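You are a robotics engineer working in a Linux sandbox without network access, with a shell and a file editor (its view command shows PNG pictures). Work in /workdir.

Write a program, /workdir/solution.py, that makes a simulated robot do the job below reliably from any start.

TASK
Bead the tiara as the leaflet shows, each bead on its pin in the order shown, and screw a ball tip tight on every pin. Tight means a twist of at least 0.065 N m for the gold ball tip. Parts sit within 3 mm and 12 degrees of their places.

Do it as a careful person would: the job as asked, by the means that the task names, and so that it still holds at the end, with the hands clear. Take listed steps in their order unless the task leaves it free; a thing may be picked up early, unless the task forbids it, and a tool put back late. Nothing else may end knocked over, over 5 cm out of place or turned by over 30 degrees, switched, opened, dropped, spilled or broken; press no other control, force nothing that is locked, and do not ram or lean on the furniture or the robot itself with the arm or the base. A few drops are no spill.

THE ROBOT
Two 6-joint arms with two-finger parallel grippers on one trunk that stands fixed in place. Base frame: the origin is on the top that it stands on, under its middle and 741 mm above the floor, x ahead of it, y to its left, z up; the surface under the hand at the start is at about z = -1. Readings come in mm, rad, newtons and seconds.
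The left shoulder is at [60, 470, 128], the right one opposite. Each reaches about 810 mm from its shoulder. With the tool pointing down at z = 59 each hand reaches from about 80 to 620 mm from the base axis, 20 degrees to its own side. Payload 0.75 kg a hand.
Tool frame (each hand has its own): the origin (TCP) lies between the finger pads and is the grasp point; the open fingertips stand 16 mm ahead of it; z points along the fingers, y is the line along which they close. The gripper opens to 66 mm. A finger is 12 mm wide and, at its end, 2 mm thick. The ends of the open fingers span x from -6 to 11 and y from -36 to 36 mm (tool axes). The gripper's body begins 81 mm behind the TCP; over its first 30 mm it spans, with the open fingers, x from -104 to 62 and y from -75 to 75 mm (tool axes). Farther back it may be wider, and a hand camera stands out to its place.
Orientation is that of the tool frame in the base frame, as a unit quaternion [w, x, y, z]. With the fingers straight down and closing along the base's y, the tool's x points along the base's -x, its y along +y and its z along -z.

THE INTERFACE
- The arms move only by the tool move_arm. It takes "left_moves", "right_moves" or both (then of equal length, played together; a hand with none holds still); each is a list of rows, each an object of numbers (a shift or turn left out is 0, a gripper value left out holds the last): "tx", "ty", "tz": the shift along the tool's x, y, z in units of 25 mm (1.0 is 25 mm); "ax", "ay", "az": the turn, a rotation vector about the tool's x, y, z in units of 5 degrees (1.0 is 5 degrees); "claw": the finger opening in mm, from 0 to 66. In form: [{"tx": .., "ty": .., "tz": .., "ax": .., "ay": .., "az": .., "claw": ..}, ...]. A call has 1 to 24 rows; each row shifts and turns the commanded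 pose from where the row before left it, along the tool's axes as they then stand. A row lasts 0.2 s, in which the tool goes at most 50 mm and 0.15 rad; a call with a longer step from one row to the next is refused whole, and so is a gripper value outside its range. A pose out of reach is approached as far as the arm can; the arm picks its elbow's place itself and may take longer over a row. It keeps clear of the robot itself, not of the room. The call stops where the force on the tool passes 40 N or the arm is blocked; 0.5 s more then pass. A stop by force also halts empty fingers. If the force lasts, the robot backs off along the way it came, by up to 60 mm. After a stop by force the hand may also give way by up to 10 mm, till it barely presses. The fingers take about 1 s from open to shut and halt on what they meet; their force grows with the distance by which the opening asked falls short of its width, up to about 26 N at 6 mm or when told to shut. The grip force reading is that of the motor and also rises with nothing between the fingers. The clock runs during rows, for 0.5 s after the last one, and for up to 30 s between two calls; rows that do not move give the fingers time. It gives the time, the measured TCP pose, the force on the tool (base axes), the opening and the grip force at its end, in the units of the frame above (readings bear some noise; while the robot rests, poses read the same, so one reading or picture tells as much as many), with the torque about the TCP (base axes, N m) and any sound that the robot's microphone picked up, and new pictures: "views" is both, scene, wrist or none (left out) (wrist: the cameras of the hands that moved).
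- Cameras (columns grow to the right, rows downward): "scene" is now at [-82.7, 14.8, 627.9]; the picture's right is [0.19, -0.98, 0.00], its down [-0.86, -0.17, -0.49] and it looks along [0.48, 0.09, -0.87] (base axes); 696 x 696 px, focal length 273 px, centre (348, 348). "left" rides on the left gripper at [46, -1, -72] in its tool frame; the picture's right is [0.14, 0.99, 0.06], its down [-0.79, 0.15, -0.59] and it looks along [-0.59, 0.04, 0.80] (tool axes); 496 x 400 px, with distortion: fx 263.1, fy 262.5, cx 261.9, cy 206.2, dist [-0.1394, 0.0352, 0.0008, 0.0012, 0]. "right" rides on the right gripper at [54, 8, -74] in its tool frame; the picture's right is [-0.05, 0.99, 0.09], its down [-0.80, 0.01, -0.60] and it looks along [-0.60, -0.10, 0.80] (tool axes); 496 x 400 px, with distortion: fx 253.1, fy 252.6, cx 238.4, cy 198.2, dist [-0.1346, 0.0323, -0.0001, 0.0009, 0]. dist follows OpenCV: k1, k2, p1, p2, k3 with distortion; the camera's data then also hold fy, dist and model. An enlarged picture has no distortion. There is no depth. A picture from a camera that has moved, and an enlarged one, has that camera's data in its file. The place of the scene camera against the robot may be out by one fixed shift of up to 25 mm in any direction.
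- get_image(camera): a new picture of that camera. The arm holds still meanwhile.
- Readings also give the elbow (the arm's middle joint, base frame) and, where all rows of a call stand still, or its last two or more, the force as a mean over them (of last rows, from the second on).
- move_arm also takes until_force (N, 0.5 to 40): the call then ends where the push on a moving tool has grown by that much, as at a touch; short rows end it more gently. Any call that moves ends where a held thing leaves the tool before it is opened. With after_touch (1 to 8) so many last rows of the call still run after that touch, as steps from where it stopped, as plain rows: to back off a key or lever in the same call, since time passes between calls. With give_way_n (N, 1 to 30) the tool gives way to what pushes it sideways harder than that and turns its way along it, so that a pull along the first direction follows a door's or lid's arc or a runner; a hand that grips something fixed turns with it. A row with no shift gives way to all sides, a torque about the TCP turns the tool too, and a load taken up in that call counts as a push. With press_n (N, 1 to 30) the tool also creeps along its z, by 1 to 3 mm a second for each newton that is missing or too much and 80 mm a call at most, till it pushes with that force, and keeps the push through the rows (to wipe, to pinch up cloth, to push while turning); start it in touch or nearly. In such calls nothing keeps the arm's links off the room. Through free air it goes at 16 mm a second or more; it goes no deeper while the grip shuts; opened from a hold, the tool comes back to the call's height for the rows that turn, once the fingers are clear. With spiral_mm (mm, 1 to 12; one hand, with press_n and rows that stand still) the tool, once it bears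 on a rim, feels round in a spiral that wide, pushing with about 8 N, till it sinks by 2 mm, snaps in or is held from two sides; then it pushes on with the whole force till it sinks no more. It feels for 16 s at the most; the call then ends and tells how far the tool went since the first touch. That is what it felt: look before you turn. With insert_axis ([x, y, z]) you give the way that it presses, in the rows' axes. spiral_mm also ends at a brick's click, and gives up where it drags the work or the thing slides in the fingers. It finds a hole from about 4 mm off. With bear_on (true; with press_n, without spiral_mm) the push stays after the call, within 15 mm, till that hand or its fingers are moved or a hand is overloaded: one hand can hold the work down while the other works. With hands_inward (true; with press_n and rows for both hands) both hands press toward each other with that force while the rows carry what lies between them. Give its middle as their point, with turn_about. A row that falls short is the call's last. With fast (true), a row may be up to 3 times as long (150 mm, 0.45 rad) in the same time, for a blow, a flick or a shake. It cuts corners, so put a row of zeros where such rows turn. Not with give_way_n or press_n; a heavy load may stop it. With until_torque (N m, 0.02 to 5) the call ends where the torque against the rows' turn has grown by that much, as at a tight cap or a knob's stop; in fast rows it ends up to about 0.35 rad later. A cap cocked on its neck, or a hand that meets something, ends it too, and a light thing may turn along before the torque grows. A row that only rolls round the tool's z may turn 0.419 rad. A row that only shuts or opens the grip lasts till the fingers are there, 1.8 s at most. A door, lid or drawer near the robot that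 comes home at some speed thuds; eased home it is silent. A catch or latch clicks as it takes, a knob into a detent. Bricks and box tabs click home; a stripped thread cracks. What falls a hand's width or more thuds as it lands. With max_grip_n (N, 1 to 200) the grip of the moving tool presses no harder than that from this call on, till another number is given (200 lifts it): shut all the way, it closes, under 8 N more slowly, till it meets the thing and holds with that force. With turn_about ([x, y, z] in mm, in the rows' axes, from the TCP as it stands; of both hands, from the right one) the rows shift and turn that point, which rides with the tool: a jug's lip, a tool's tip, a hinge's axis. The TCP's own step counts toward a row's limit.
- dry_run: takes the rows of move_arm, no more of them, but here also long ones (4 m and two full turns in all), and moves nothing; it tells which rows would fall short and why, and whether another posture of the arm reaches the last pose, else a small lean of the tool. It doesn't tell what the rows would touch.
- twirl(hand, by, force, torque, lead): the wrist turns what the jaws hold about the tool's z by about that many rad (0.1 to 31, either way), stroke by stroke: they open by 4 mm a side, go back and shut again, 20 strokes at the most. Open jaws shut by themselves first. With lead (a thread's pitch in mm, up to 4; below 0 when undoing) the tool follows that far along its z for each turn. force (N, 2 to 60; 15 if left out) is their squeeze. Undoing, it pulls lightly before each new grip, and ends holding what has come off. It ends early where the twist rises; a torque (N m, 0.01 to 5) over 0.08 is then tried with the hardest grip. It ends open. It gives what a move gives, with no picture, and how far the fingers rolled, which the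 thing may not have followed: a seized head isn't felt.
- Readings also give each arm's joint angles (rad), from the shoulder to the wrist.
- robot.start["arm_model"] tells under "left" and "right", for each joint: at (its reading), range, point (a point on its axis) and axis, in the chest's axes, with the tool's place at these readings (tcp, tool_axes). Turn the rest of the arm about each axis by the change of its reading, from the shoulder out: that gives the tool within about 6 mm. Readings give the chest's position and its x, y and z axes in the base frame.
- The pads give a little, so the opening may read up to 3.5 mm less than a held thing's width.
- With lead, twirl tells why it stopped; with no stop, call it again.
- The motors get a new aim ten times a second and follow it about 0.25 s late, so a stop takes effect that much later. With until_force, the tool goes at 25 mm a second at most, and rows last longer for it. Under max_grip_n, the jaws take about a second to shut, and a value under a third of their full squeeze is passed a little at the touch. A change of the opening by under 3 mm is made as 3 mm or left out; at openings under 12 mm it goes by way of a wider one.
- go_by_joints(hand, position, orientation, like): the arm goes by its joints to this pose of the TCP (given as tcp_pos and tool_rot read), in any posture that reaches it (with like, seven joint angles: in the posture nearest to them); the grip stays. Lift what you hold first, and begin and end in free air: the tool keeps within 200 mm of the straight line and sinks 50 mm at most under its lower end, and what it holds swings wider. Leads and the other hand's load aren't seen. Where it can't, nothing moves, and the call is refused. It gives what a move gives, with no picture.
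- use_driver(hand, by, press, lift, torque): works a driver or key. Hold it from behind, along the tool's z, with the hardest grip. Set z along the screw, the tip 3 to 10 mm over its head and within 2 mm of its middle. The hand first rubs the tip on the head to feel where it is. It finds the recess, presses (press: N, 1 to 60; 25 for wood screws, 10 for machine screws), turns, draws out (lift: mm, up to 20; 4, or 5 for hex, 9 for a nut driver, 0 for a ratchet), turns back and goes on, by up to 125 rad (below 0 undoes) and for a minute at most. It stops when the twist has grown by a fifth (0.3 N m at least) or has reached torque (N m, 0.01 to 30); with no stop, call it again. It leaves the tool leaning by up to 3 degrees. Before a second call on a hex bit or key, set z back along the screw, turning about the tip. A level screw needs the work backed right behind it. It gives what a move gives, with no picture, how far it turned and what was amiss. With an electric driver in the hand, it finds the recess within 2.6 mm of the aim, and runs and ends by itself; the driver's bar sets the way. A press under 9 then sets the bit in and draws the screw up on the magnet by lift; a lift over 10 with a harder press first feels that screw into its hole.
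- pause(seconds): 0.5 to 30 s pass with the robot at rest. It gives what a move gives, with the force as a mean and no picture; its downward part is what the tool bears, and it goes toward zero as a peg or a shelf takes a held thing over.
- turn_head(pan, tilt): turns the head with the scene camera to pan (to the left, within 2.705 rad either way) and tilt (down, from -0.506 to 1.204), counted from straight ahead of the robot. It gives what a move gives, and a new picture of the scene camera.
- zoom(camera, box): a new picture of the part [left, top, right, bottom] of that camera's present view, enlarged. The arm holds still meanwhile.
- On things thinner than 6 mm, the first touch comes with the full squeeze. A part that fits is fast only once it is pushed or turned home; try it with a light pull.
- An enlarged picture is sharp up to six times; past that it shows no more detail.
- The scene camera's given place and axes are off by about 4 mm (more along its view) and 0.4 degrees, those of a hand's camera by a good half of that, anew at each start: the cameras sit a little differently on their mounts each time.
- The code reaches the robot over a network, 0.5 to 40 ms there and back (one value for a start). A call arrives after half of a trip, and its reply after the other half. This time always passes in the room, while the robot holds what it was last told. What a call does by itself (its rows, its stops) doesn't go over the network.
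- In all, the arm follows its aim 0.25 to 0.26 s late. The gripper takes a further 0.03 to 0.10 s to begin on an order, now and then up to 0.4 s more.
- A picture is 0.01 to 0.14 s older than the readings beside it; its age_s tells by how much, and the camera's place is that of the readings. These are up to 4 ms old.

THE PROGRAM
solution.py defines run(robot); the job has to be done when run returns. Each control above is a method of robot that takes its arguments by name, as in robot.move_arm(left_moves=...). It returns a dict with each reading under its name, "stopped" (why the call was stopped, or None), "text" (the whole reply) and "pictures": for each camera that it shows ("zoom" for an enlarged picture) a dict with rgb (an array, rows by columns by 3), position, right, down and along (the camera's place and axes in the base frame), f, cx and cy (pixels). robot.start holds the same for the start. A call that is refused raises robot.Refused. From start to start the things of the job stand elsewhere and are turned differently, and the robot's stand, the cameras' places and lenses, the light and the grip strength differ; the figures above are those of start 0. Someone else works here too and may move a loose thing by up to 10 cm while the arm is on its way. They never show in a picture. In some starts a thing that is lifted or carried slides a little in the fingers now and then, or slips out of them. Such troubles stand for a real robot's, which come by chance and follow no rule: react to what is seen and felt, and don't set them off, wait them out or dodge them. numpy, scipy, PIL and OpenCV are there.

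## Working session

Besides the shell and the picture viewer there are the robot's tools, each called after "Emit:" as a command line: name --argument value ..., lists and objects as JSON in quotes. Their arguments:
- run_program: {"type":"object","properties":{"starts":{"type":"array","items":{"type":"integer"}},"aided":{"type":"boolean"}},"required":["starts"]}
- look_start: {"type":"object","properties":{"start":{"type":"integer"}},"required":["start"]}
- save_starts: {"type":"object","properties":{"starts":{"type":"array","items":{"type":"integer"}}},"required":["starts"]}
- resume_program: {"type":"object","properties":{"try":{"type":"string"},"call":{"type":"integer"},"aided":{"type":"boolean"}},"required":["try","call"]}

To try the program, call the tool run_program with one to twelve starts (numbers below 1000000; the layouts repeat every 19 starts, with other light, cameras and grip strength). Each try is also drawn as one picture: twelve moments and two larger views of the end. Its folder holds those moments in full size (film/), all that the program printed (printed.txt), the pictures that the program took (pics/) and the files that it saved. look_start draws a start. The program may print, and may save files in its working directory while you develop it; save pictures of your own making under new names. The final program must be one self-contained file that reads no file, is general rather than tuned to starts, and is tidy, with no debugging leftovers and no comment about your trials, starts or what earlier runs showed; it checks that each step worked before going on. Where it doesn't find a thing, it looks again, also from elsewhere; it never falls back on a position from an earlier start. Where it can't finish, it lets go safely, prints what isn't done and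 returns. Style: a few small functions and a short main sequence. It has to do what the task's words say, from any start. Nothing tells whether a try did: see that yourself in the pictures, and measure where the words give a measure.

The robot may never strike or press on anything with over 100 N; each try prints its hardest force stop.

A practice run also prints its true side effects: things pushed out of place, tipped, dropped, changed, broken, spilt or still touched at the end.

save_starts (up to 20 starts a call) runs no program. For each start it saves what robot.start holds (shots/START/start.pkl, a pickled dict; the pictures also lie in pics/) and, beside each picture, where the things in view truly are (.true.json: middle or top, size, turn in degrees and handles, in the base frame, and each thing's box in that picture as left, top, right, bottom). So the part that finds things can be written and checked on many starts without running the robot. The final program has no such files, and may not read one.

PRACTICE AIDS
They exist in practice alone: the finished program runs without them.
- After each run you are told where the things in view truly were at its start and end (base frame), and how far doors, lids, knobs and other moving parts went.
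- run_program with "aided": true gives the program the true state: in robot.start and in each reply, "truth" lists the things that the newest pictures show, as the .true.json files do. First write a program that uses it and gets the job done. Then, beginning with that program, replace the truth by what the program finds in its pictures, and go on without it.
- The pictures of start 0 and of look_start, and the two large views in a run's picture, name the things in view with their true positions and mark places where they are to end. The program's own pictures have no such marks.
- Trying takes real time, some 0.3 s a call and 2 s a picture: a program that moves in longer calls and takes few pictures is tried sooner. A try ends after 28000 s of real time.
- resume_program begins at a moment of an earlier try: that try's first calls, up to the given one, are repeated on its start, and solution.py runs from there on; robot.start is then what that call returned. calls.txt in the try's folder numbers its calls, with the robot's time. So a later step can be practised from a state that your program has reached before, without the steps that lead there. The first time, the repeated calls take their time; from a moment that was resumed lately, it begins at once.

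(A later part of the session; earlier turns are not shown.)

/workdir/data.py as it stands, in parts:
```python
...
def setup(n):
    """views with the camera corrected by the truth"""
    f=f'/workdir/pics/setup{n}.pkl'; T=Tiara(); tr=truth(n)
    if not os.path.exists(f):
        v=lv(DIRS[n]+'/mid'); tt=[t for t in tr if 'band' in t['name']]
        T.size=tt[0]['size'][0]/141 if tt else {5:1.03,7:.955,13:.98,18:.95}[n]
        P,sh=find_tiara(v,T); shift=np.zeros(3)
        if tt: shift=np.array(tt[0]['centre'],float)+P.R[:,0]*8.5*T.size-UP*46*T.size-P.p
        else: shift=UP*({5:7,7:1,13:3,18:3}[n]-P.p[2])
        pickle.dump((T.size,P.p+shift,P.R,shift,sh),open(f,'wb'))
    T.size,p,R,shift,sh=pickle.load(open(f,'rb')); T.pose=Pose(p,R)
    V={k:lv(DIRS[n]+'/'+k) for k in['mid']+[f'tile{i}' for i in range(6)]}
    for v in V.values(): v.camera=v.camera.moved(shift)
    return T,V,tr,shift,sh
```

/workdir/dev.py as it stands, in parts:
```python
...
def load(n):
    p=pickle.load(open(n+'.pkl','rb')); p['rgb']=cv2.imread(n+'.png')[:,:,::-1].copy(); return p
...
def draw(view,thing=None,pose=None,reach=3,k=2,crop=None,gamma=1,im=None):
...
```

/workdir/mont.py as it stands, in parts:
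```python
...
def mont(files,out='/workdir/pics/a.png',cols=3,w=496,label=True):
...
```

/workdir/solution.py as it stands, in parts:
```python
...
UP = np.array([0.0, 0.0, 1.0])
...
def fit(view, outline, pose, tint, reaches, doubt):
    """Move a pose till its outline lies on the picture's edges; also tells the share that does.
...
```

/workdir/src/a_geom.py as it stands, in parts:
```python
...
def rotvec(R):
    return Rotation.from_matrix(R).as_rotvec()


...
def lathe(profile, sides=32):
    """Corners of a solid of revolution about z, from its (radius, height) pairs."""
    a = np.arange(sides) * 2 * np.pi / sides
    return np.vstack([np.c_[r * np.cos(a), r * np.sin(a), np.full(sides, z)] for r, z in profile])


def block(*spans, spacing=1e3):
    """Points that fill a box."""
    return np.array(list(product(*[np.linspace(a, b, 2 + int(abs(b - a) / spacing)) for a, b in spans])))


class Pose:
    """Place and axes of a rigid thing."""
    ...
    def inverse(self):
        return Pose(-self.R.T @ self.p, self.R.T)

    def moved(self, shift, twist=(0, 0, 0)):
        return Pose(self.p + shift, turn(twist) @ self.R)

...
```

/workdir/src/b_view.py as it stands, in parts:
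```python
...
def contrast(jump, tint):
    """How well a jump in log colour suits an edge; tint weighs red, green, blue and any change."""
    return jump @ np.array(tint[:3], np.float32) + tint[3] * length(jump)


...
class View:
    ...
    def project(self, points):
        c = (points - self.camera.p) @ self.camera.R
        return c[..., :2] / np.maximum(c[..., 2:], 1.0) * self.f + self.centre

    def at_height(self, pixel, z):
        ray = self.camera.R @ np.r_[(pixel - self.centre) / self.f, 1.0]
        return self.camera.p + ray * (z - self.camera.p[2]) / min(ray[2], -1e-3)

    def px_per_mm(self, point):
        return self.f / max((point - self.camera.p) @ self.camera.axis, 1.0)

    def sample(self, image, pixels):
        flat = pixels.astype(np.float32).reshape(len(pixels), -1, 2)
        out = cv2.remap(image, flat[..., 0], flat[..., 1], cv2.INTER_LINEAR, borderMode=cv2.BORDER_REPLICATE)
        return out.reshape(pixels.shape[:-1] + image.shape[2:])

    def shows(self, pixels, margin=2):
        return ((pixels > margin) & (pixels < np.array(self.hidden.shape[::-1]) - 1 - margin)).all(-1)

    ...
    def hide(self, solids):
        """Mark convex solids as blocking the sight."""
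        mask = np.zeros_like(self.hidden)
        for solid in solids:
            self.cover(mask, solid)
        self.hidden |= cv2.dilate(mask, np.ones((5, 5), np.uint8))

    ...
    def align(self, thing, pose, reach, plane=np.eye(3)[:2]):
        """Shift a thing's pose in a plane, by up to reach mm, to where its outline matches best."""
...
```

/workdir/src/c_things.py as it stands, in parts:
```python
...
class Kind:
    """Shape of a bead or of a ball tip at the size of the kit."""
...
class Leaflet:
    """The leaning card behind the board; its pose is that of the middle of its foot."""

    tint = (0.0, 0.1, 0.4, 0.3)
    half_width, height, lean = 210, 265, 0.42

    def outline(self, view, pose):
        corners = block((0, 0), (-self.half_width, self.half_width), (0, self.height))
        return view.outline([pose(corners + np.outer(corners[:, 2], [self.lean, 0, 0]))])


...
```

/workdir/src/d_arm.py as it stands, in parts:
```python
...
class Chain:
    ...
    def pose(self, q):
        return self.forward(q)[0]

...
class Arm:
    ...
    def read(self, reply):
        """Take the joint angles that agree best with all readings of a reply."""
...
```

View /workdir/pics/a.png

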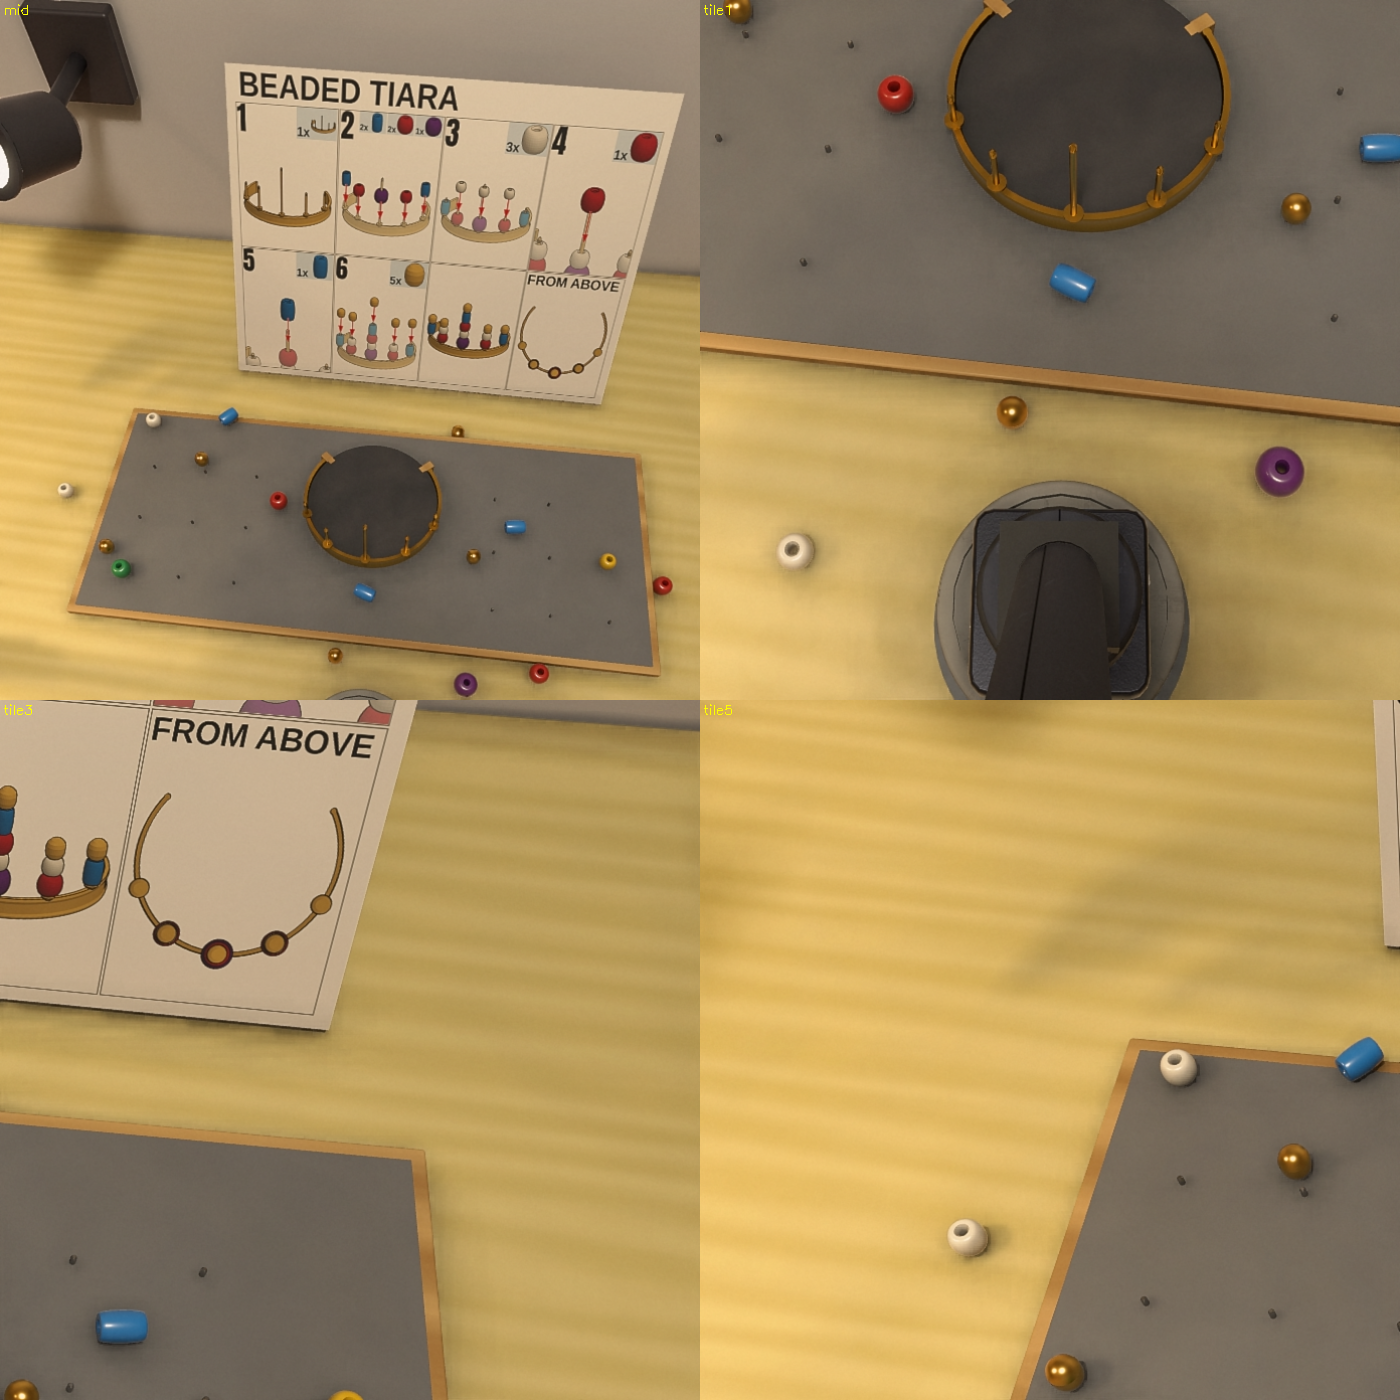

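```bash
cd /workdir; cat > t3.py <<'E'
exec(open('/workdir/data.py').read())
S=[setup(n) for n in range(19)]
ims=[];out=[]
for n,(T,V,tr,_,_) in enumerate(S):
    v=V['mid']; L=Leaflet(); L.height,L.lean=265,.3; P0=T.pose*Pose([180,-15,-11])
    Q,s2=max((v.fit(L,v.align(L,P0.moved(0,UP*a),90),[12,8,6,4,3,2],[30,30,10,.005,.05,.1]) for a in(-.12,-.06,0,.06,.12)),key=lambda f:f[1])
    lf=[t for t in tr if 'leaf' in t['name']]
    print(n,round(s2,2),Q.p,np.degrees(rotvec(Q.R)),round(T.pose.p[2],1),[(t['centre'],t['size'],t['yaw'],t.get('tilt')) for t in lf])
    ims.append(draw(v,L,Q,im=draw(v,T,T.pose))[:1000,100:1392])
mont(ims[:6],cols=3,w=640)
E
python3 t3.py
```

```text
0 0.43 [498.71  47.11   0.46] [ 0.02  0.44 10.09] 9.7 []
1 0.49 [475.92 112.59 -10.1 ] [-0.06  0.17  8.26] 1.3 []
2 0.46 [465.68 -67.38  -0.06] [-0.06  0.6  -6.77] 11.0 []
3 0.54 [411.55 -34.28   0.36] [-0.06  0.83  1.79] 11.0 []
4 0.51 [509.14  20.3   -8.92] [-0.04  0.17 -5.11] 4.0 []
5 0.37 [489.37  59.54  -7.87] [-0.1  -0.9  11.87] 7.0 []
6 0.51 [474.23 -18.08  -9.68] [-0.03 -0.65  4.07] 4.7 []
7 0.36 [375.61  19.54 -11.13] [0.02 0.22 3.73] 1.0 [([465.0, 18.0, 123.0], [420.0, 193.0, 265.0], -86.0, 0)]
8 0.54 [469.21  39.    -2.09] [-0.13  0.89 -5.09] 8.7 []
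9 0.52 [444.5  -99.63  -5.88] [-0.01  0.44 -7.15] 5.0 []
10 0.43 [539.3    0.88  -8.23] [0.04 0.17 5.51] 0.6 [([581.0, 1.0, 123.0], [420.0, 193.0, 265.0], -85.0, 0)]
11 0.45 [488.83  15.92  -1.8 ] [ 0.03 -0.21 -4.16] 7.3 [([526.0, 15.0, 129.0], [420.0, 193.0, 265.0], -94.0, 0)]
12 0.43 [513.64  35.    -6.03] [ 0.01 -0.18 -2.75] 3.3 []
13 0.45 [395.93  72.73  -8.73] [0.03 0.16 2.2 ] 3.0 [([432.0, 77.0, 124.0], [420.0, 193.0, 265.0], -88.0, 0)]
14 0.43 [530.78 -89.45 -11.01] [ 0.02 -0.54 -3.32] 1.7 []
15 0.52 [498.49  26.53  -7.77] [0.08 0.53 4.79] 3.0 []
16 0.51 [465.82 -47.89  -1.98] [-0.07  0.43 -0.89] 9.0 []
17 0.39 [548.39 -65.89  -6.96] [  0.01  -0.14 -10.25] 7.7 []
18 0.42 [469.18  -0.41  -8.87] [0.02 0.28 3.48] 3.0 []
```

View /workdir/pics/a.png

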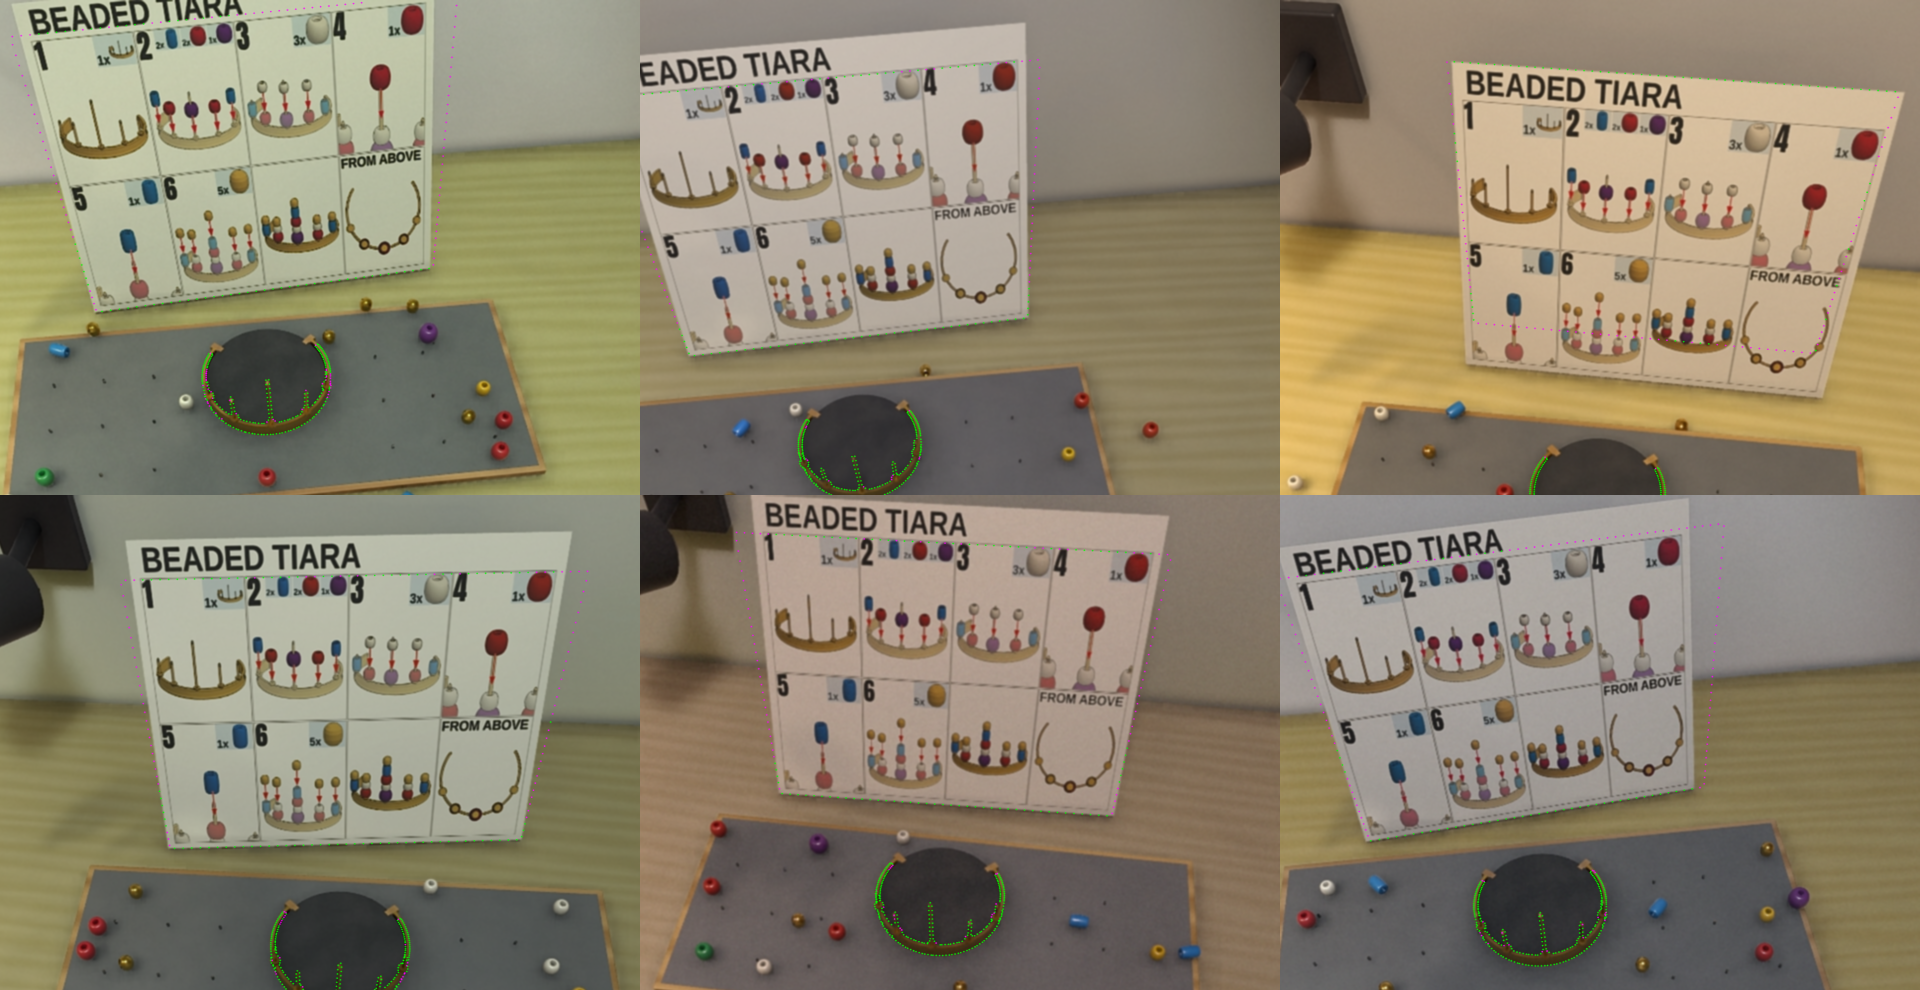

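```bash
cd /workdir; cat > t3.py <<'E'
exec(open('/workdir/data.py').read())
S=[setup(n) for n in range(19)]
for lean in (.5,.6,.7):
  ims=[];out=[]
  for n,(T,V,tr,_,_) in enumerate(S):
    v=V['mid']; L=Leaflet(); L.height,L.lean=265,lean; P0=T.pose*Pose([180,-15,-11])
    Q,s2=max((v.fit(L,v.align(L,P0.moved(0,UP*a),90),[12,8,6,4,3,2],[30,30,10,.005,.05,.1]) for a in(-.12,-.06,0,.06,.12)),key=lambda f:f[1])
    out.append([s2,np.degrees(rotvec(Q.R))[1],Q.p[2]-T.pose.p[2]])
    ims.append(draw(v,L,Q,im=draw(v,T,T.pose))[:1000,100:1392])
  print(lean,np.mean(out,0),np.std(out,0),np.array(out)[:,0])
  if lean==.6: mont(ims[:6],cols=3,w=500)
E
python3 t3.py
```

```text
0.5 [ 0.65  2.06 -6.86] [0.08 0.94 4.68] [0.82 0.67 0.67 0.7  0.65 0.73 0.68 0.5  0.62 0.58 0.71 0.62 0.61 0.7  0.62 0.47 0.64 0.71 0.67]
0.6 [  0.74  -0.75 -13.31] [0.09 0.41 5.52] [0.93 0.71 0.71 0.71 0.83 0.64 0.64 0.87 0.8  0.65 0.72 0.71 0.71 0.69 0.69 0.94 0.75 0.7  0.7 ]
0.7 [ 0.56 -1.41 -9.83] [0.13 1.65 4.6 ] [0.76 0.65 0.43 0.45 0.87 0.5  0.65 0.44 0.59 0.41 0.71 0.47 0.72 0.54 0.46 0.6  0.56 0.49 0.41]
```

```bash
cd /workdir; cat > t3.py <<'E'
exec(open('/workdir/data.py').read())
S=[setup(n) for n in range(19)]
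for lean,h in ((.577,265),(.577,260),(.56,268)):
  ims=[];out=[]
  for n,(T,V,tr,_,_) in enumerate(S):
    v=V['mid']; L=Leaflet(); L.height,L.lean=h,lean; P0=T.pose*Pose([180,-15,-11])
    t0=time.time()
    Q,s2=max((v.fit(L,v.align(L,P0.moved(0,UP*a),100),[12,8,6,4,3,2],[30,30,5,.005,.01,.1]) for a in(-.14,-.07,0,.07,.14)),key=lambda f:f[1])
    r=T.pose.inverse()*Q
    out.append([s2,np.degrees(rotvec(Q.R))[1],*r.p,np.degrees(rotvec(r.R))[2]])
    ims.append(draw(v,L,Q,im=draw(v,T,T.pose))[:1000,100:1392])
  print(lean,h,np.mean(out,0),np.std(out,0),np.array(out)[:,0],time.time()-t0)
  if lean==.577 and h==265: mont(ims[:9],cols=3,w=500); print(np.array(out))
E
python3 t3.py
```

```text
0.577 265 [  0.7    0.01 147.92 -11.43 -11.11   0.11] [ 0.08  0.06 11.3  14.56  3.54  3.71] [0.94 0.71 0.71 0.72 0.7  0.49 0.69 0.72 0.67 0.66 0.72 0.71 0.72 0.69 0.69 0.73 0.71 0.7  0.71] 0.462352991104126
[[  0.94  -0.03 148.87  -9.6  -10.65   3.92]
 [  0.71   0.06 161.8   -7.21 -12.72   2.66]
 [  0.71   0.04 160.47 -35.15 -11.34  -0.11]
 [  0.72  -0.02 148.83  -0.09 -11.51   6.09]
 [  0.7    0.03 147.32  13.7  -11.04   1.77]
 [  0.49  -0.01 150.05  -7.6  -11.01   5.55]
 [  0.69   0.13 135.28  -2.85 -17.71   4.62]
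 [  0.72  -0.08 132.7  -18.84   0.2    2.98]
 [  0.67   0.02 149.24   6.2  -11.51  -4.08]
 [  0.66   0.06 153.03 -22.66 -12.34  -4.05]
 [  0.72   0.06 161.19 -28.8  -13.2   -0.3 ]
 [  0.71   0.06 144.61   8.04 -10.89  -6.13]
 [  0.72  -0.1  142.05  -2.72  -6.63  -3.6 ]
 [  0.69   0.04 120.97 -21.68 -15.78  -0.35]
 [  0.69   0.02 144.83 -22.33 -11.05  -4.23]
 [  0.73   0.09 173.25 -10.76 -14.12   0.53]
 [  0.71  -0.07 142.65 -13.33  -8.76  -0.58]
 [  0.7   -0.02 143.61   1.04 -11.2   -5.31]
 [  0.71  -0.01 149.78 -42.48  -9.93   2.67]]
0.577 260 [  0.92  -0.05 149.25 -11.2   -8.31   0.07] [ 0.08  0.1  14.26 14.89  4.99  3.69] [0.93 0.95 0.94 0.95 0.95 0.82 0.94 0.6  0.91 0.91 0.96 0.95 0.96 0.94 0.94 0.94 0.94 0.94 0.95] 0.439378023147583
0.56 268 [  0.69   0.1  147.86 -11.69 -12.46   0.07] [ 0.08  0.05  9.91 15.09  3.53  3.71] [0.93 0.69 0.68 0.7  0.68 0.49 0.65 0.77 0.65 0.64 0.7  0.67 0.71 0.68 0.68 0.66 0.7  0.69 0.69] 0.47443532943725586
```

View /workdir/pics/a.png

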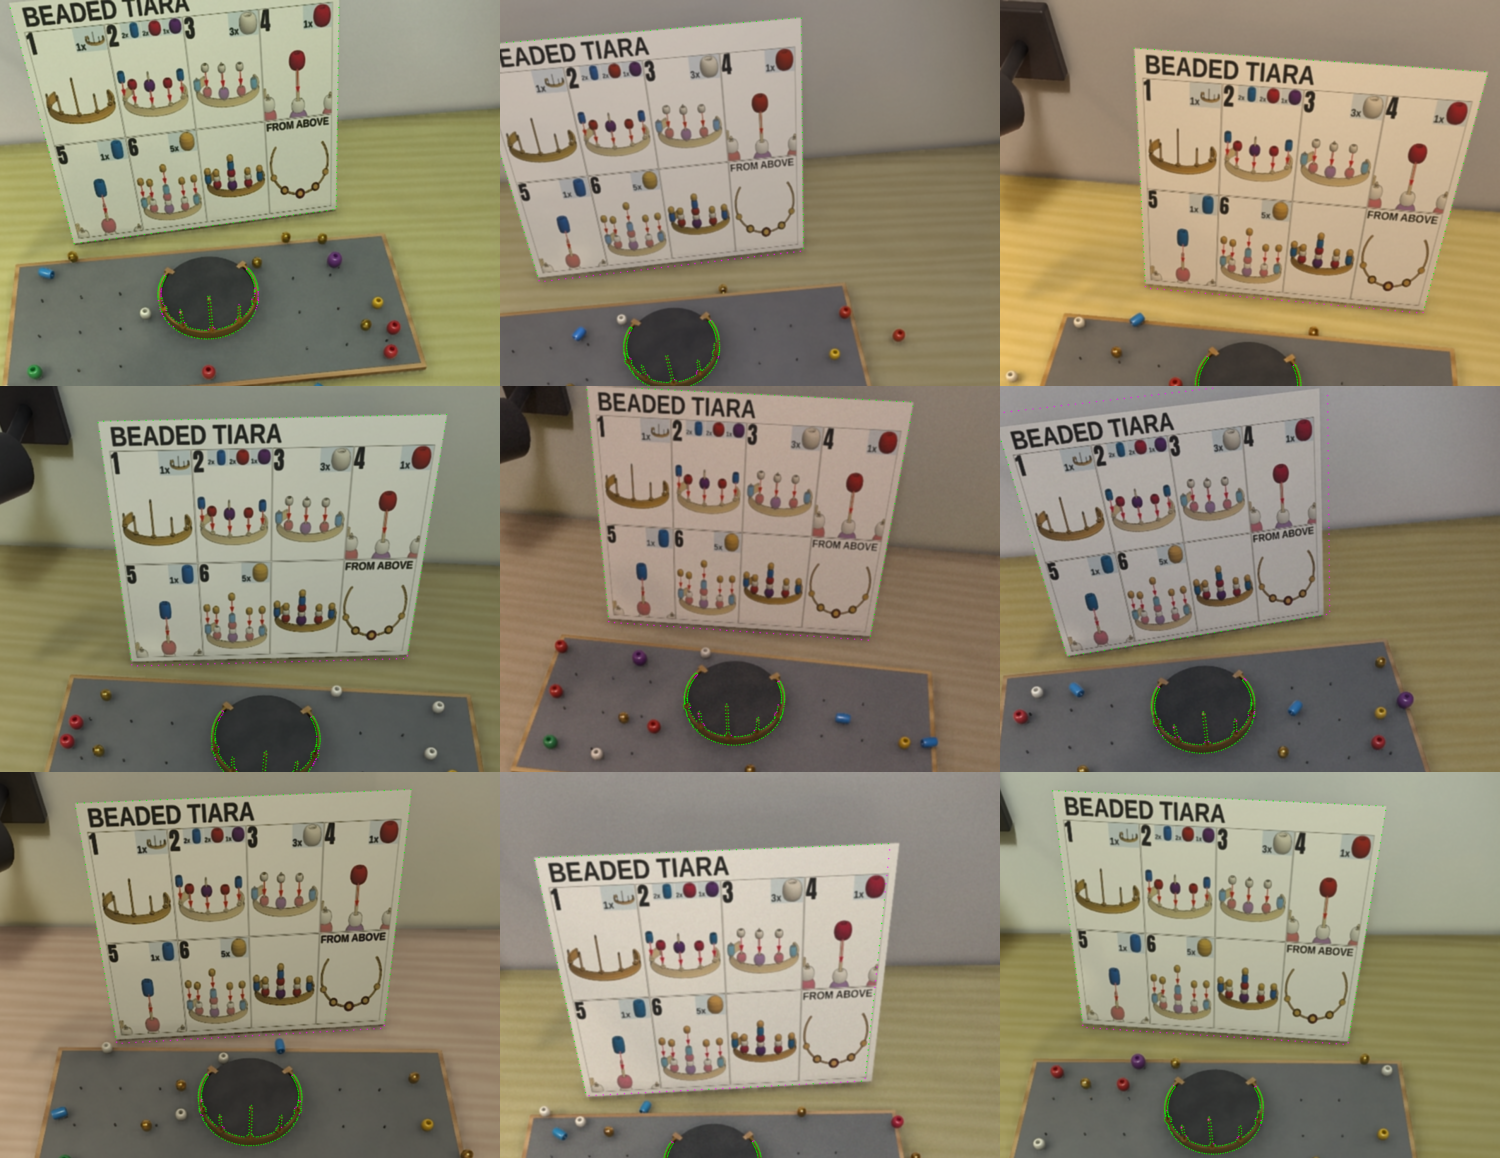

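```bash
cd /workdir; sed -i 's/half_width, height, lean = 210, 265, 0.42/half_width, height, lean = 210, 260, 0.577/' src/c_things.py
cat > t4.py <<'E'
exec(open('/workdir/data.py').read())
import collections
D=collections.defaultdict(list); crops=collections.defaultdict(list)
for n in range(19):
    T,V,tr,_,_=setup(n); m=V['mid']
    grey=np.median(m.sample(m.log,m.project(T.pose(lathe([(90,0),(100,0)],24)))[None])[0],0)
    D['grey'].append(grey-grey[1])
    for t in tr:
        if not('bead' in t['name'] or 'tip' in t['name']): continue
        c=np.array(t['centre'],float)
        v=max([V[f'tile{i}'] for i in range(6)],key=lambda v:-abs(v.project(c)-348).max())
        u=v.project(c)
        if not v.shows(u,20): print('out',n,t); continue
        r=v.px_per_mm(c)*min(t['size'])/2
        pts=u+lathe([(.45*r,0),(.7*r,0)],16)[:,:2]
        col=v.sample(v.log,pts[None])[0]; out=np.median(v.sample(v.log,(u+lathe([(1.7*r,0)],16)[:,:2])[None])[0],0)
        k=np.median(col-col[:,1:2],0)-(grey-grey[1])
        D[t['name']].append([k[0],k[2],np.median(col.mean(1))-out.mean(),col.mean(1).std(),c[2]-T.pose.p[2]>0])
        crops[t['name']].append(cv2.getRectSubPix(np.ascontiguousarray(v.pic['rgb'][:,:,::-1]),(50,50),tuple(map(float,u))))
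for k,x in D.items():
    x=np.array(x,float); print(k,len(x),'\n  mean',x.mean(0),'min',x.min(0),'max',x.max(0))
ims=[]
for k in crops:
    c=crops[k][:(96 if 'tip' in k else 24)]; ims+=c+[c[0]*0]*(-len(c)%24)
mont(ims,cols=24,w=70)
E
python3 t4.py
```

```text
grey 19 
  mean [ 0.02  0.   -0.03] min [-0.06  0.   -0.11] max [0.15 0.   0.03]
large purple bead 19 
  mean [ 0.42  0.48 -0.21  0.25  0.74] min [ 0.01  0.04 -0.47  0.06  0.  ] max [ 0.57  0.65 -0.    0.39  1.  ]
white bead 57 
  mean [ 0.04 -0.1   0.02  0.22  0.77] min [-0.   -0.34 -0.15  0.07  0.  ] max [0.14 0.01 0.44 0.33 1.  ]
red bead 57 
  mean [ 0.73 -0.02 -0.26  0.33  0.7 ] min [ 0.02 -0.33 -0.58  0.13  0.  ] max [1.14 0.32 0.08 0.43 1.  ]
long blue bead 57 
  mean [-0.26  0.15 -0.04  0.09  0.75] min [-0.77 -0.38 -0.36  0.02  0.  ] max [0.14 0.41 0.26 0.34 1.  ]
gold ball tip 95 
  mean [ 0.09 -0.21 -0.06  0.19  0.73] min [-0.01 -0.7  -0.49  0.07  0.  ] max [0.31 0.02 0.09 0.32 1.  ]
green bead 11 
  mean [-0.28 -0.21 -0.14  0.27  1.  ] min [-0.64 -0.46 -0.3   0.15  1.  ] max [-0.01  0.02 -0.02  0.35  1.  ]
yellow bead 14 
  mean [ 0.1  -0.34 -0.03  0.19  1.  ] min [-0.01 -0.92 -0.16  0.09  1.  ] max [0.28 0.02 0.01 0.27 1.  ]
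tiara bead board 4 
  mean [ 0.    0.02 -0.01  0.05  1.  ] min [-0.01  0.01 -0.02  0.04  1.  ] max [ 0.02  0.04 -0.01  0.07  1.  ]
```

View /workdir/pics/a.png

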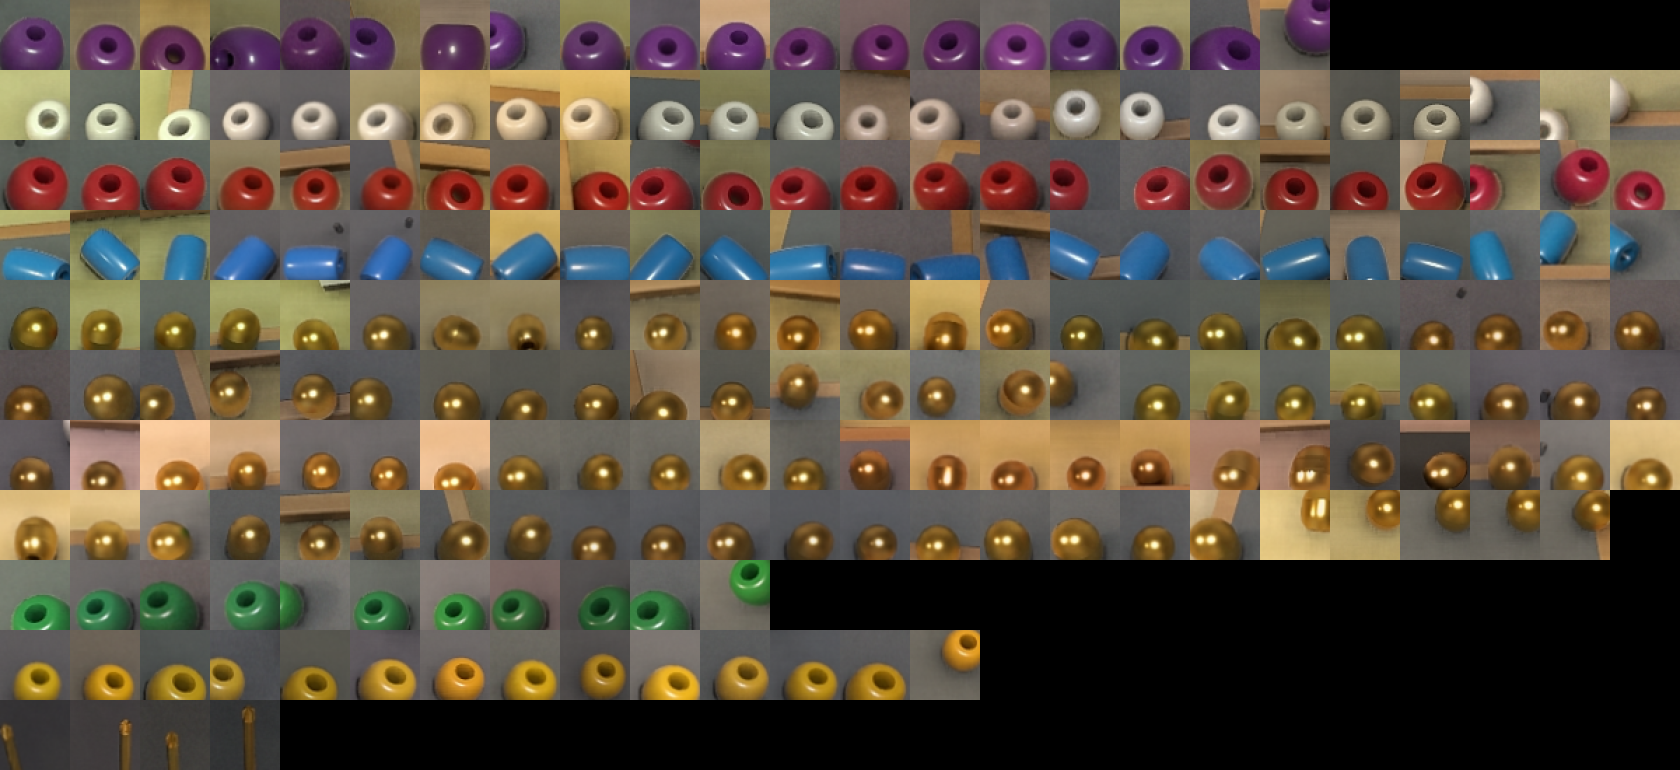

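```bash
cd /workdir; sed -i 's/P.R\[:,0\]\*8.5\*T.size/P.R[:,0]*15*T.size/' data.py; rm pics/setup*.pkl
cat > t4.py <<'E'
exec(open('/workdir/data.py').read())
import collections
def cands(view,kind,point):
    scale=view.px_per_mm(point); small=cv2.resize(view.log,None,fx=1/scale,fy=1/scale,interpolation=cv2.INTER_AREA)
    small=cv2.GaussianBlur(small,(0,0),.7); pad=np.pad(small,((25,25),(25,25),(0,0)),'edge'); h,w=small.shape[:2]
    at=lambda d:pad[25+d[1]:25+d[1]+h,25+d[0]:25+d[0]+w]
    ring=lathe([(1,0)],16)[:,:2]; out=1.3*max(kind.radius,kind.height/2)+1.5
    J=np.array([contrast(at(np.round(d*.65*kind.radius).astype(int))-at(np.round(d*out).astype(int)),kind.tint) for d in ring])
    S=cv2.GaussianBlur(np.sort(J,0)[2:8].mean(0),(0,0),1.2)
    ys,xs=np.nonzero((S==cv2.dilate(S,np.ones((15,15))))&(S>.05))
    return [((np.array([x,y])+.5)*scale-.5,S[y,x]) for x,y in zip(xs,ys)]
R=[]
for n in range(19):
    T,V,tr,_,_=setup(n); m=V['mid']
    grey=np.median(m.sample(m.log,m.project(T.pose(lathe([(90,0),(100,0)],24)))[None])[0],0); grey=grey-grey[1]
    L=Leaflet(); P0=T.pose*Pose([150,-15,-9]); Q,s2=max((m.fit(L,m.align(L,P0.moved(0,UP*a),80),[12,8,6,4,3,2],[30,30,15,.005,.01,.1]) for a in(-.14,-.07,0,.07,.14)),key=lambda f:f[1])
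    tr=[t for t in tr if t['name'].endswith(('bead','tip'))]
    for i,(x,y) in enumerate([(x,y) for x in(110,360) for y in(-280,10,300)]):
        v=V[f'tile{i}']; c=block((0,0),(-210,210),(0,260)); v.hide([Q(c+np.outer(c[:,2],[.577,0,0]))])
        for name in KINDS:
            K=Kind(name,T.size); t0=time.time()
            for u,s in cands(v,K,np.array([x,y,0.])):
                if not v.shows(u,12) or v.hidden[int(u[1]),int(u[0])]: continue
                p=v.at_height(u,T.pose.p[2]+3); r=v.px_per_mm(p)*K.radius
                col=v.sample(v.log,(u+lathe([(.45*r,0),(.7*r,0)],16)[:,:2])[None])[0]
                k=np.median(col-col[:,1:2],0)-grey
                inner=v.sample(v.log,(u+lathe([(f*r,0) for f in(0,.15,.3,.45,.6)],24)[:,:2])[None])[0]
                hl=inner[:,2].max()-np.median(col[:,2]); out=np.median(v.sample(v.log,(u+lathe([(1.7*r,0)],16)[:,:2])[None])[0],0)
                d=[np.linalg.norm(v.project(np.array(t['centre'],float))-u)/v.px_per_mm(p) for t in tr]; j=np.argmin(d)
                R.append(dict(n=n,tile=i,kind=name,s=s,rg=k[0],bg=k[2],hl=hl,lum=np.median(col.mean(1))-out.mean(),true=tr[j]['name'] if d[j]<13 else None,j=j,d=d[j],p=p,dt=np.linalg.norm((p-T.pose.p)[:2]),
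                  crop=cv2.getRectSubPix(np.ascontiguousarray(v.pic['rgb'][:,:,::-1]),(70,70),tuple(map(float,u)))))
pickle.dump(R,open('pics/cands.pkl','wb')); print(len(R),time.time()-t0)
for name in list(KINDS)+['green bead','yellow bead']:
    X=np.array([[r[k] for k in('s','rg','bg','hl','lum','d')] for r in R if (r['kind']==name or name not in KINDS and r['kind']=='ball tip') and r['true'] and r['true'].endswith(name)])
    if len(X): print(name,len(X),'\n',np.percentile(X,[0,3,50,97,100],axis=0))
E
python3 t4.py
```

```text
7418 0.37961316108703613
purple bead 28 
 [[ 0.42  0.49  0.57  0.35 -0.57  0.61]
 [ 0.49  0.5   0.58  0.38 -0.52  0.69]
 [ 0.56  0.55  0.67  0.62 -0.26  1.99]
 [ 0.77  0.6   0.72  0.81 -0.12 10.01]
 [ 0.78  0.6   0.75  0.83 -0.11 11.85]]
red bead 83 
 [[ 0.56  0.94 -0.31  0.65 -0.78  0.34]
 [ 0.64  0.97 -0.22  0.72 -0.71  0.56]
 [ 0.88  1.09  0.07  1.06 -0.38  2.01]
 [ 0.99  1.25  0.37  1.41 -0.23  9.95]
 [ 1.    1.31  0.43  1.49 -0.21 12.22]]
white bead 74 
 [[ 0.11  0.02 -0.11  0.1   0.16  0.21]
 [ 0.16  0.02 -0.1   0.11  0.17  0.41]
 [ 0.35  0.04 -0.07  0.17  0.57  1.57]
 [ 0.49  0.05 -0.05  0.28  0.71  9.28]
 [ 0.55  0.06 -0.05  0.37  0.73  9.89]]
blue bead 83 
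 [[ 0.56 -1.01  0.26  0.04 -0.3   0.15]
 [ 0.63 -0.95  0.27  0.05 -0.26  0.47]
 [ 0.84 -0.74  0.37  0.15  0.02  2.13]
 [ 1.09 -0.58  0.43  0.44  0.17  8.75]
 [ 1.14 -0.55  0.45  0.48  0.19 10.55]]
ball tip 136 
 [[ 0.43  0.19 -0.93  1.15 -0.78  0.48]
 [ 0.46  0.22 -0.89  1.4  -0.65  0.94]
 [ 0.71  0.27 -0.72  1.57 -0.31  2.03]
 [ 0.92  0.35 -0.6   1.75 -0.15 10.1 ]
 [ 0.99  0.39 -0.59  1.89  0.21 11.23]]
green bead 17 
 [[ 0.06 -0.78 -0.68  0.29 -0.52  3.41]
 [ 0.07 -0.77 -0.68  0.47 -0.48  3.59]
 [ 0.13 -0.67 -0.52  0.8  -0.24  4.73]
 [ 0.23 -0.56 -0.34  0.91 -0.13  8.07]
 [ 0.23 -0.53 -0.32  0.95 -0.13  8.32]]
yellow bead 24 
 [[ 1.01  0.18 -1.33  0.92 -0.08  0.41]
 [ 1.02  0.18 -1.32  0.92 -0.06  0.59]
 [ 1.23  0.23 -1.16  1.11  0.02  2.08]
 [ 1.34  0.31 -0.94  1.38  0.15  9.22]
 [ 1.34  0.31 -0.92  1.38  0.22  9.32]]
```

```bash
cd /workdir; cat > t5.py <<'E'
exec(open('/workdir/data.py').read())
R=pickle.load(open('pics/cands.pkl','rb'))
PRO={'purple bead':(.55,.67,.6,.3,.3),'red bead':(1.09,.07,1.05,.4,.3),'white bead':(.04,-.07,.17,.1,.07),'blue bead':(-.74,.37,.2,.35,.3),'ball tip':(.27,-.72,1.57,.27,.3)}
fp=[];found=set();miss=[]
for r in R:
    a=PRO[r['kind']]; d=np.linalg.norm([r['rg']-a[0],r['bg']-a[1],.4*(r['hl']-a[2])])
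    ok=d<a[3]+.05 and r['s']>a[4] and (r['kind']!='white bead' or r['lum']>.08)
    good=r['true'] and r['true'].endswith(r['kind'])
    if ok and not good and r['dt']>0: fp.append(r); print(r['n'],r['kind'],r['true'],np.round([r['s'],d,r['hl'],r['lum'],r['dt']],2),r['p'])
    if ok and good: found.add((r['n'],r['j']))
    if good and not ok: print('MISS',r['n'],r['kind'],d,r['s'])
print(len(found),19*15)
mont([r['crop'] for r in fp],cols=20,w=70)
E
python3 t5.py | tail -70
```

```text
0 white bead None [  0.07   0.06   0.15   0.15 309.28] [52.05 -6.86 12.68]
0 white bead None [  0.1    0.07   0.06   0.11 364.62] [-7.6  42.76 12.68]
0 white bead None [  0.09   0.06   0.03   0.34 458.29] [ 27.91 363.54  12.68]
1 white bead None [  0.07   0.07   0.11   0.09 281.35] [49.41  7.32  4.29]
1 white bead None [  0.08   0.07   0.08   0.09 355.16] [ -7.85 -47.33   4.29]
1 white bead None [  0.08   0.04   0.09   0.17 387.08] [ 36.55 372.2    4.29]
1 white bead None [  0.14   0.08   0.03   0.19 404.55] [  6.14 364.73   4.29]
2 white bead None [  0.08   0.07   0.1    0.12 233.99] [ 13.03 -43.07  14.  ]
2 white bead None [  0.12   0.05   0.05   0.33 445.29] [ 20.25 372.78  14.  ]
3 white bead None [  0.11   0.06   0.08   0.1  283.33] [-11.68  47.9   14.05]
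3 white bead None [  0.11   0.04   0.11   0.1  308.3 ] [-41.02  30.41  14.05]
3 white bead None [  0.13   0.06   0.02   0.35 463.3 ] [ 19.95 371.56  14.05]
3 white bead None [  0.15   0.05   0.05   0.47 515.19] [ -3.08 418.28  14.05]
4 white bead None [  0.1    0.11   0.06   0.28 366.06] [-7.84 26.36  7.02]
4 white bead None [  0.14   0.02   0.14   0.13 506.45] [  6.78 387.84   7.02]
4 white bead None [ 0.1   0.11  0.04  0.12 83.42] [437.69  48.51   7.02]
5 white bead None [  0.07   0.07   0.14   0.1  292.64] [49.38 -9.82 10.  ]
5 white bead None [  0.07   0.09   0.06   0.09 340.63] [  7.68 -40.54  10.  ]
5 white bead None [  0.11   0.06   0.07   0.08 388.11] [153.41 396.11  10.  ]
5 white bead None [  0.09   0.05   0.04   0.35 434.4 ] [ 34.63 366.86  10.  ]
6 white bead None [  0.14   0.06   0.02   0.36 497.69] [ 26.31 374.92   7.7 ]
6 white bead None [  0.07   0.1    0.05   0.18 123.43] [442.48  58.3    7.7 ]
6 white bead None [  0.07   0.1    0.03   0.18 135.22] [441.18  79.06   7.7 ]
7 white bead None [  0.29   0.01   0.19   0.33 237.89] [  6.89 105.66   4.  ]
7 white bead None [  0.09   0.05   0.05   0.31 412.2 ] [ 25.71 394.39   4.  ]
7 white bead None [  0.18   0.06   0.06   0.22 415.92] [ -0.14 382.3    4.  ]
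7 blue bead None [  0.7    0.1    0.25   0.07 227.07] [287.94 260.41   4.  ]
7 white bead None [  0.26   0.03   0.11   0.39 265.79] [327.29 288.9    4.  ]
7 white bead None [  0.44   0.02   0.15   0.68 207.54] [308.88 233.6    4.  ]
7 blue bead None [  0.74   0.11   0.27   0.06 226.73] [287.68 260.13   4.  ]
8 white bead None [  0.08   0.08   0.13   0.32 274.92] [46.56  2.4  11.65]
8 white bead None [  0.08   0.09   0.08   0.12 313.15] [ 15.9  -42.77  11.65]
8 white bead None [  0.08   0.08   0.08   0.08 334.53] [-14.41  47.69  11.65]
8 white bead None [  0.11   0.07   0.02   0.26 453.  ] [ 20.05 372.51  11.65]
9 white bead None [  0.09   0.15   0.06   0.09 293.69] [  1.83 -31.73   8.02]
9 white bead None [  0.11   0.07   0.02   0.23 520.88] [ 17.12 373.8    8.02]
9 white bead None [ 0.11  0.14  0.12  0.22 77.46] [ 347.01 -123.64    8.02]
10 white bead None [  0.12   0.05   0.07   0.1  330.06] [-9.52 45.64  3.61]
10 white bead None [  0.11   0.06   0.03   0.39 464.09] [ 34.77 372.99   3.61]
10 white bead None [  0.19   0.07   0.03   0.28 475.15] [  3.47 361.49   3.61]
10 white bead None [  0.08   0.07   0.02   0.4  512.25] [ -8.6  399.99   3.61]
11 white bead None [  0.08   0.1    0.11   0.14 289.91] [ -7.2  -25.69  10.31]
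11 white bead None [  0.09   0.05   0.04   0.29 443.24] [ 27.95 373.68  10.31]
12 white bead None [  0.1    0.08   0.08   0.08 292.92] [ 20.31 -45.19   6.26]
12 white bead None [  0.09   0.08   0.05   0.09 312.71] [  0.83 -49.25   6.26]
13 white bead None [  0.08   0.07   0.2    0.14 180.96] [47.08  4.05  6.  ]
13 white bead None [  0.07   0.11   0.02   0.15 210.14] [ 29.58 -24.06   6.  ]
13 white bead None [  0.07   0.07   0.16   0.26 275.5 ] [-36.21 -40.7    6.  ]
13 white bead None [  0.08   0.06   0.02   0.35 334.07] [ 26.79 368.56   6.  ]
14 white bead None [  0.08   0.1    0.04   0.18 322.91] [ -4.91 -21.05   4.72]
14 white bead None [  0.09   0.06   0.14   0.17 352.99] [-35.46 -22.48   4.72]
14 white bead None [  0.08   0.06   0.02   0.32 527.73] [ 32.56 379.18   4.72]
15 white bead None [  0.08   0.03   0.1    0.19 465.44] [ 30.33 372.73   6.02]
16 white bead None [  0.11   0.06   0.09   0.08 342.61] [-13.67  47.43  11.96]
16 white bead None [  0.11   0.03   0.11   0.19 367.48] [-42.97  28.25  11.96]
16 white bead None [  0.1    0.06   0.02   0.33 500.49] [ 24.3  371.24  11.96]
16 white bead None [  0.13   0.04   0.07   0.38 557.12] [ -2.29 421.86  11.96]
17 white bead None [  0.07   0.07   0.14   0.19 286.24] [48.78 -9.26 10.74]
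17 white bead None [  0.08   0.04   0.18   0.14 374.72] [-35.91  26.44  10.74]
17 white bead None [  0.15   0.05   0.06   0.24 517.75] [ 16.16 375.34  10.74]
17 white bead None [  0.1    0.06   0.03   0.44 531.71] [  9.99 388.22  10.74]
18 white bead None [  0.08   0.07   0.03   0.25 383.01] [ 34.62 368.35   6.  ]
18 white bead None [  0.09   0.05   0.05   0.31 436.17] [  7.54 414.13   6.  ]
280 285
```

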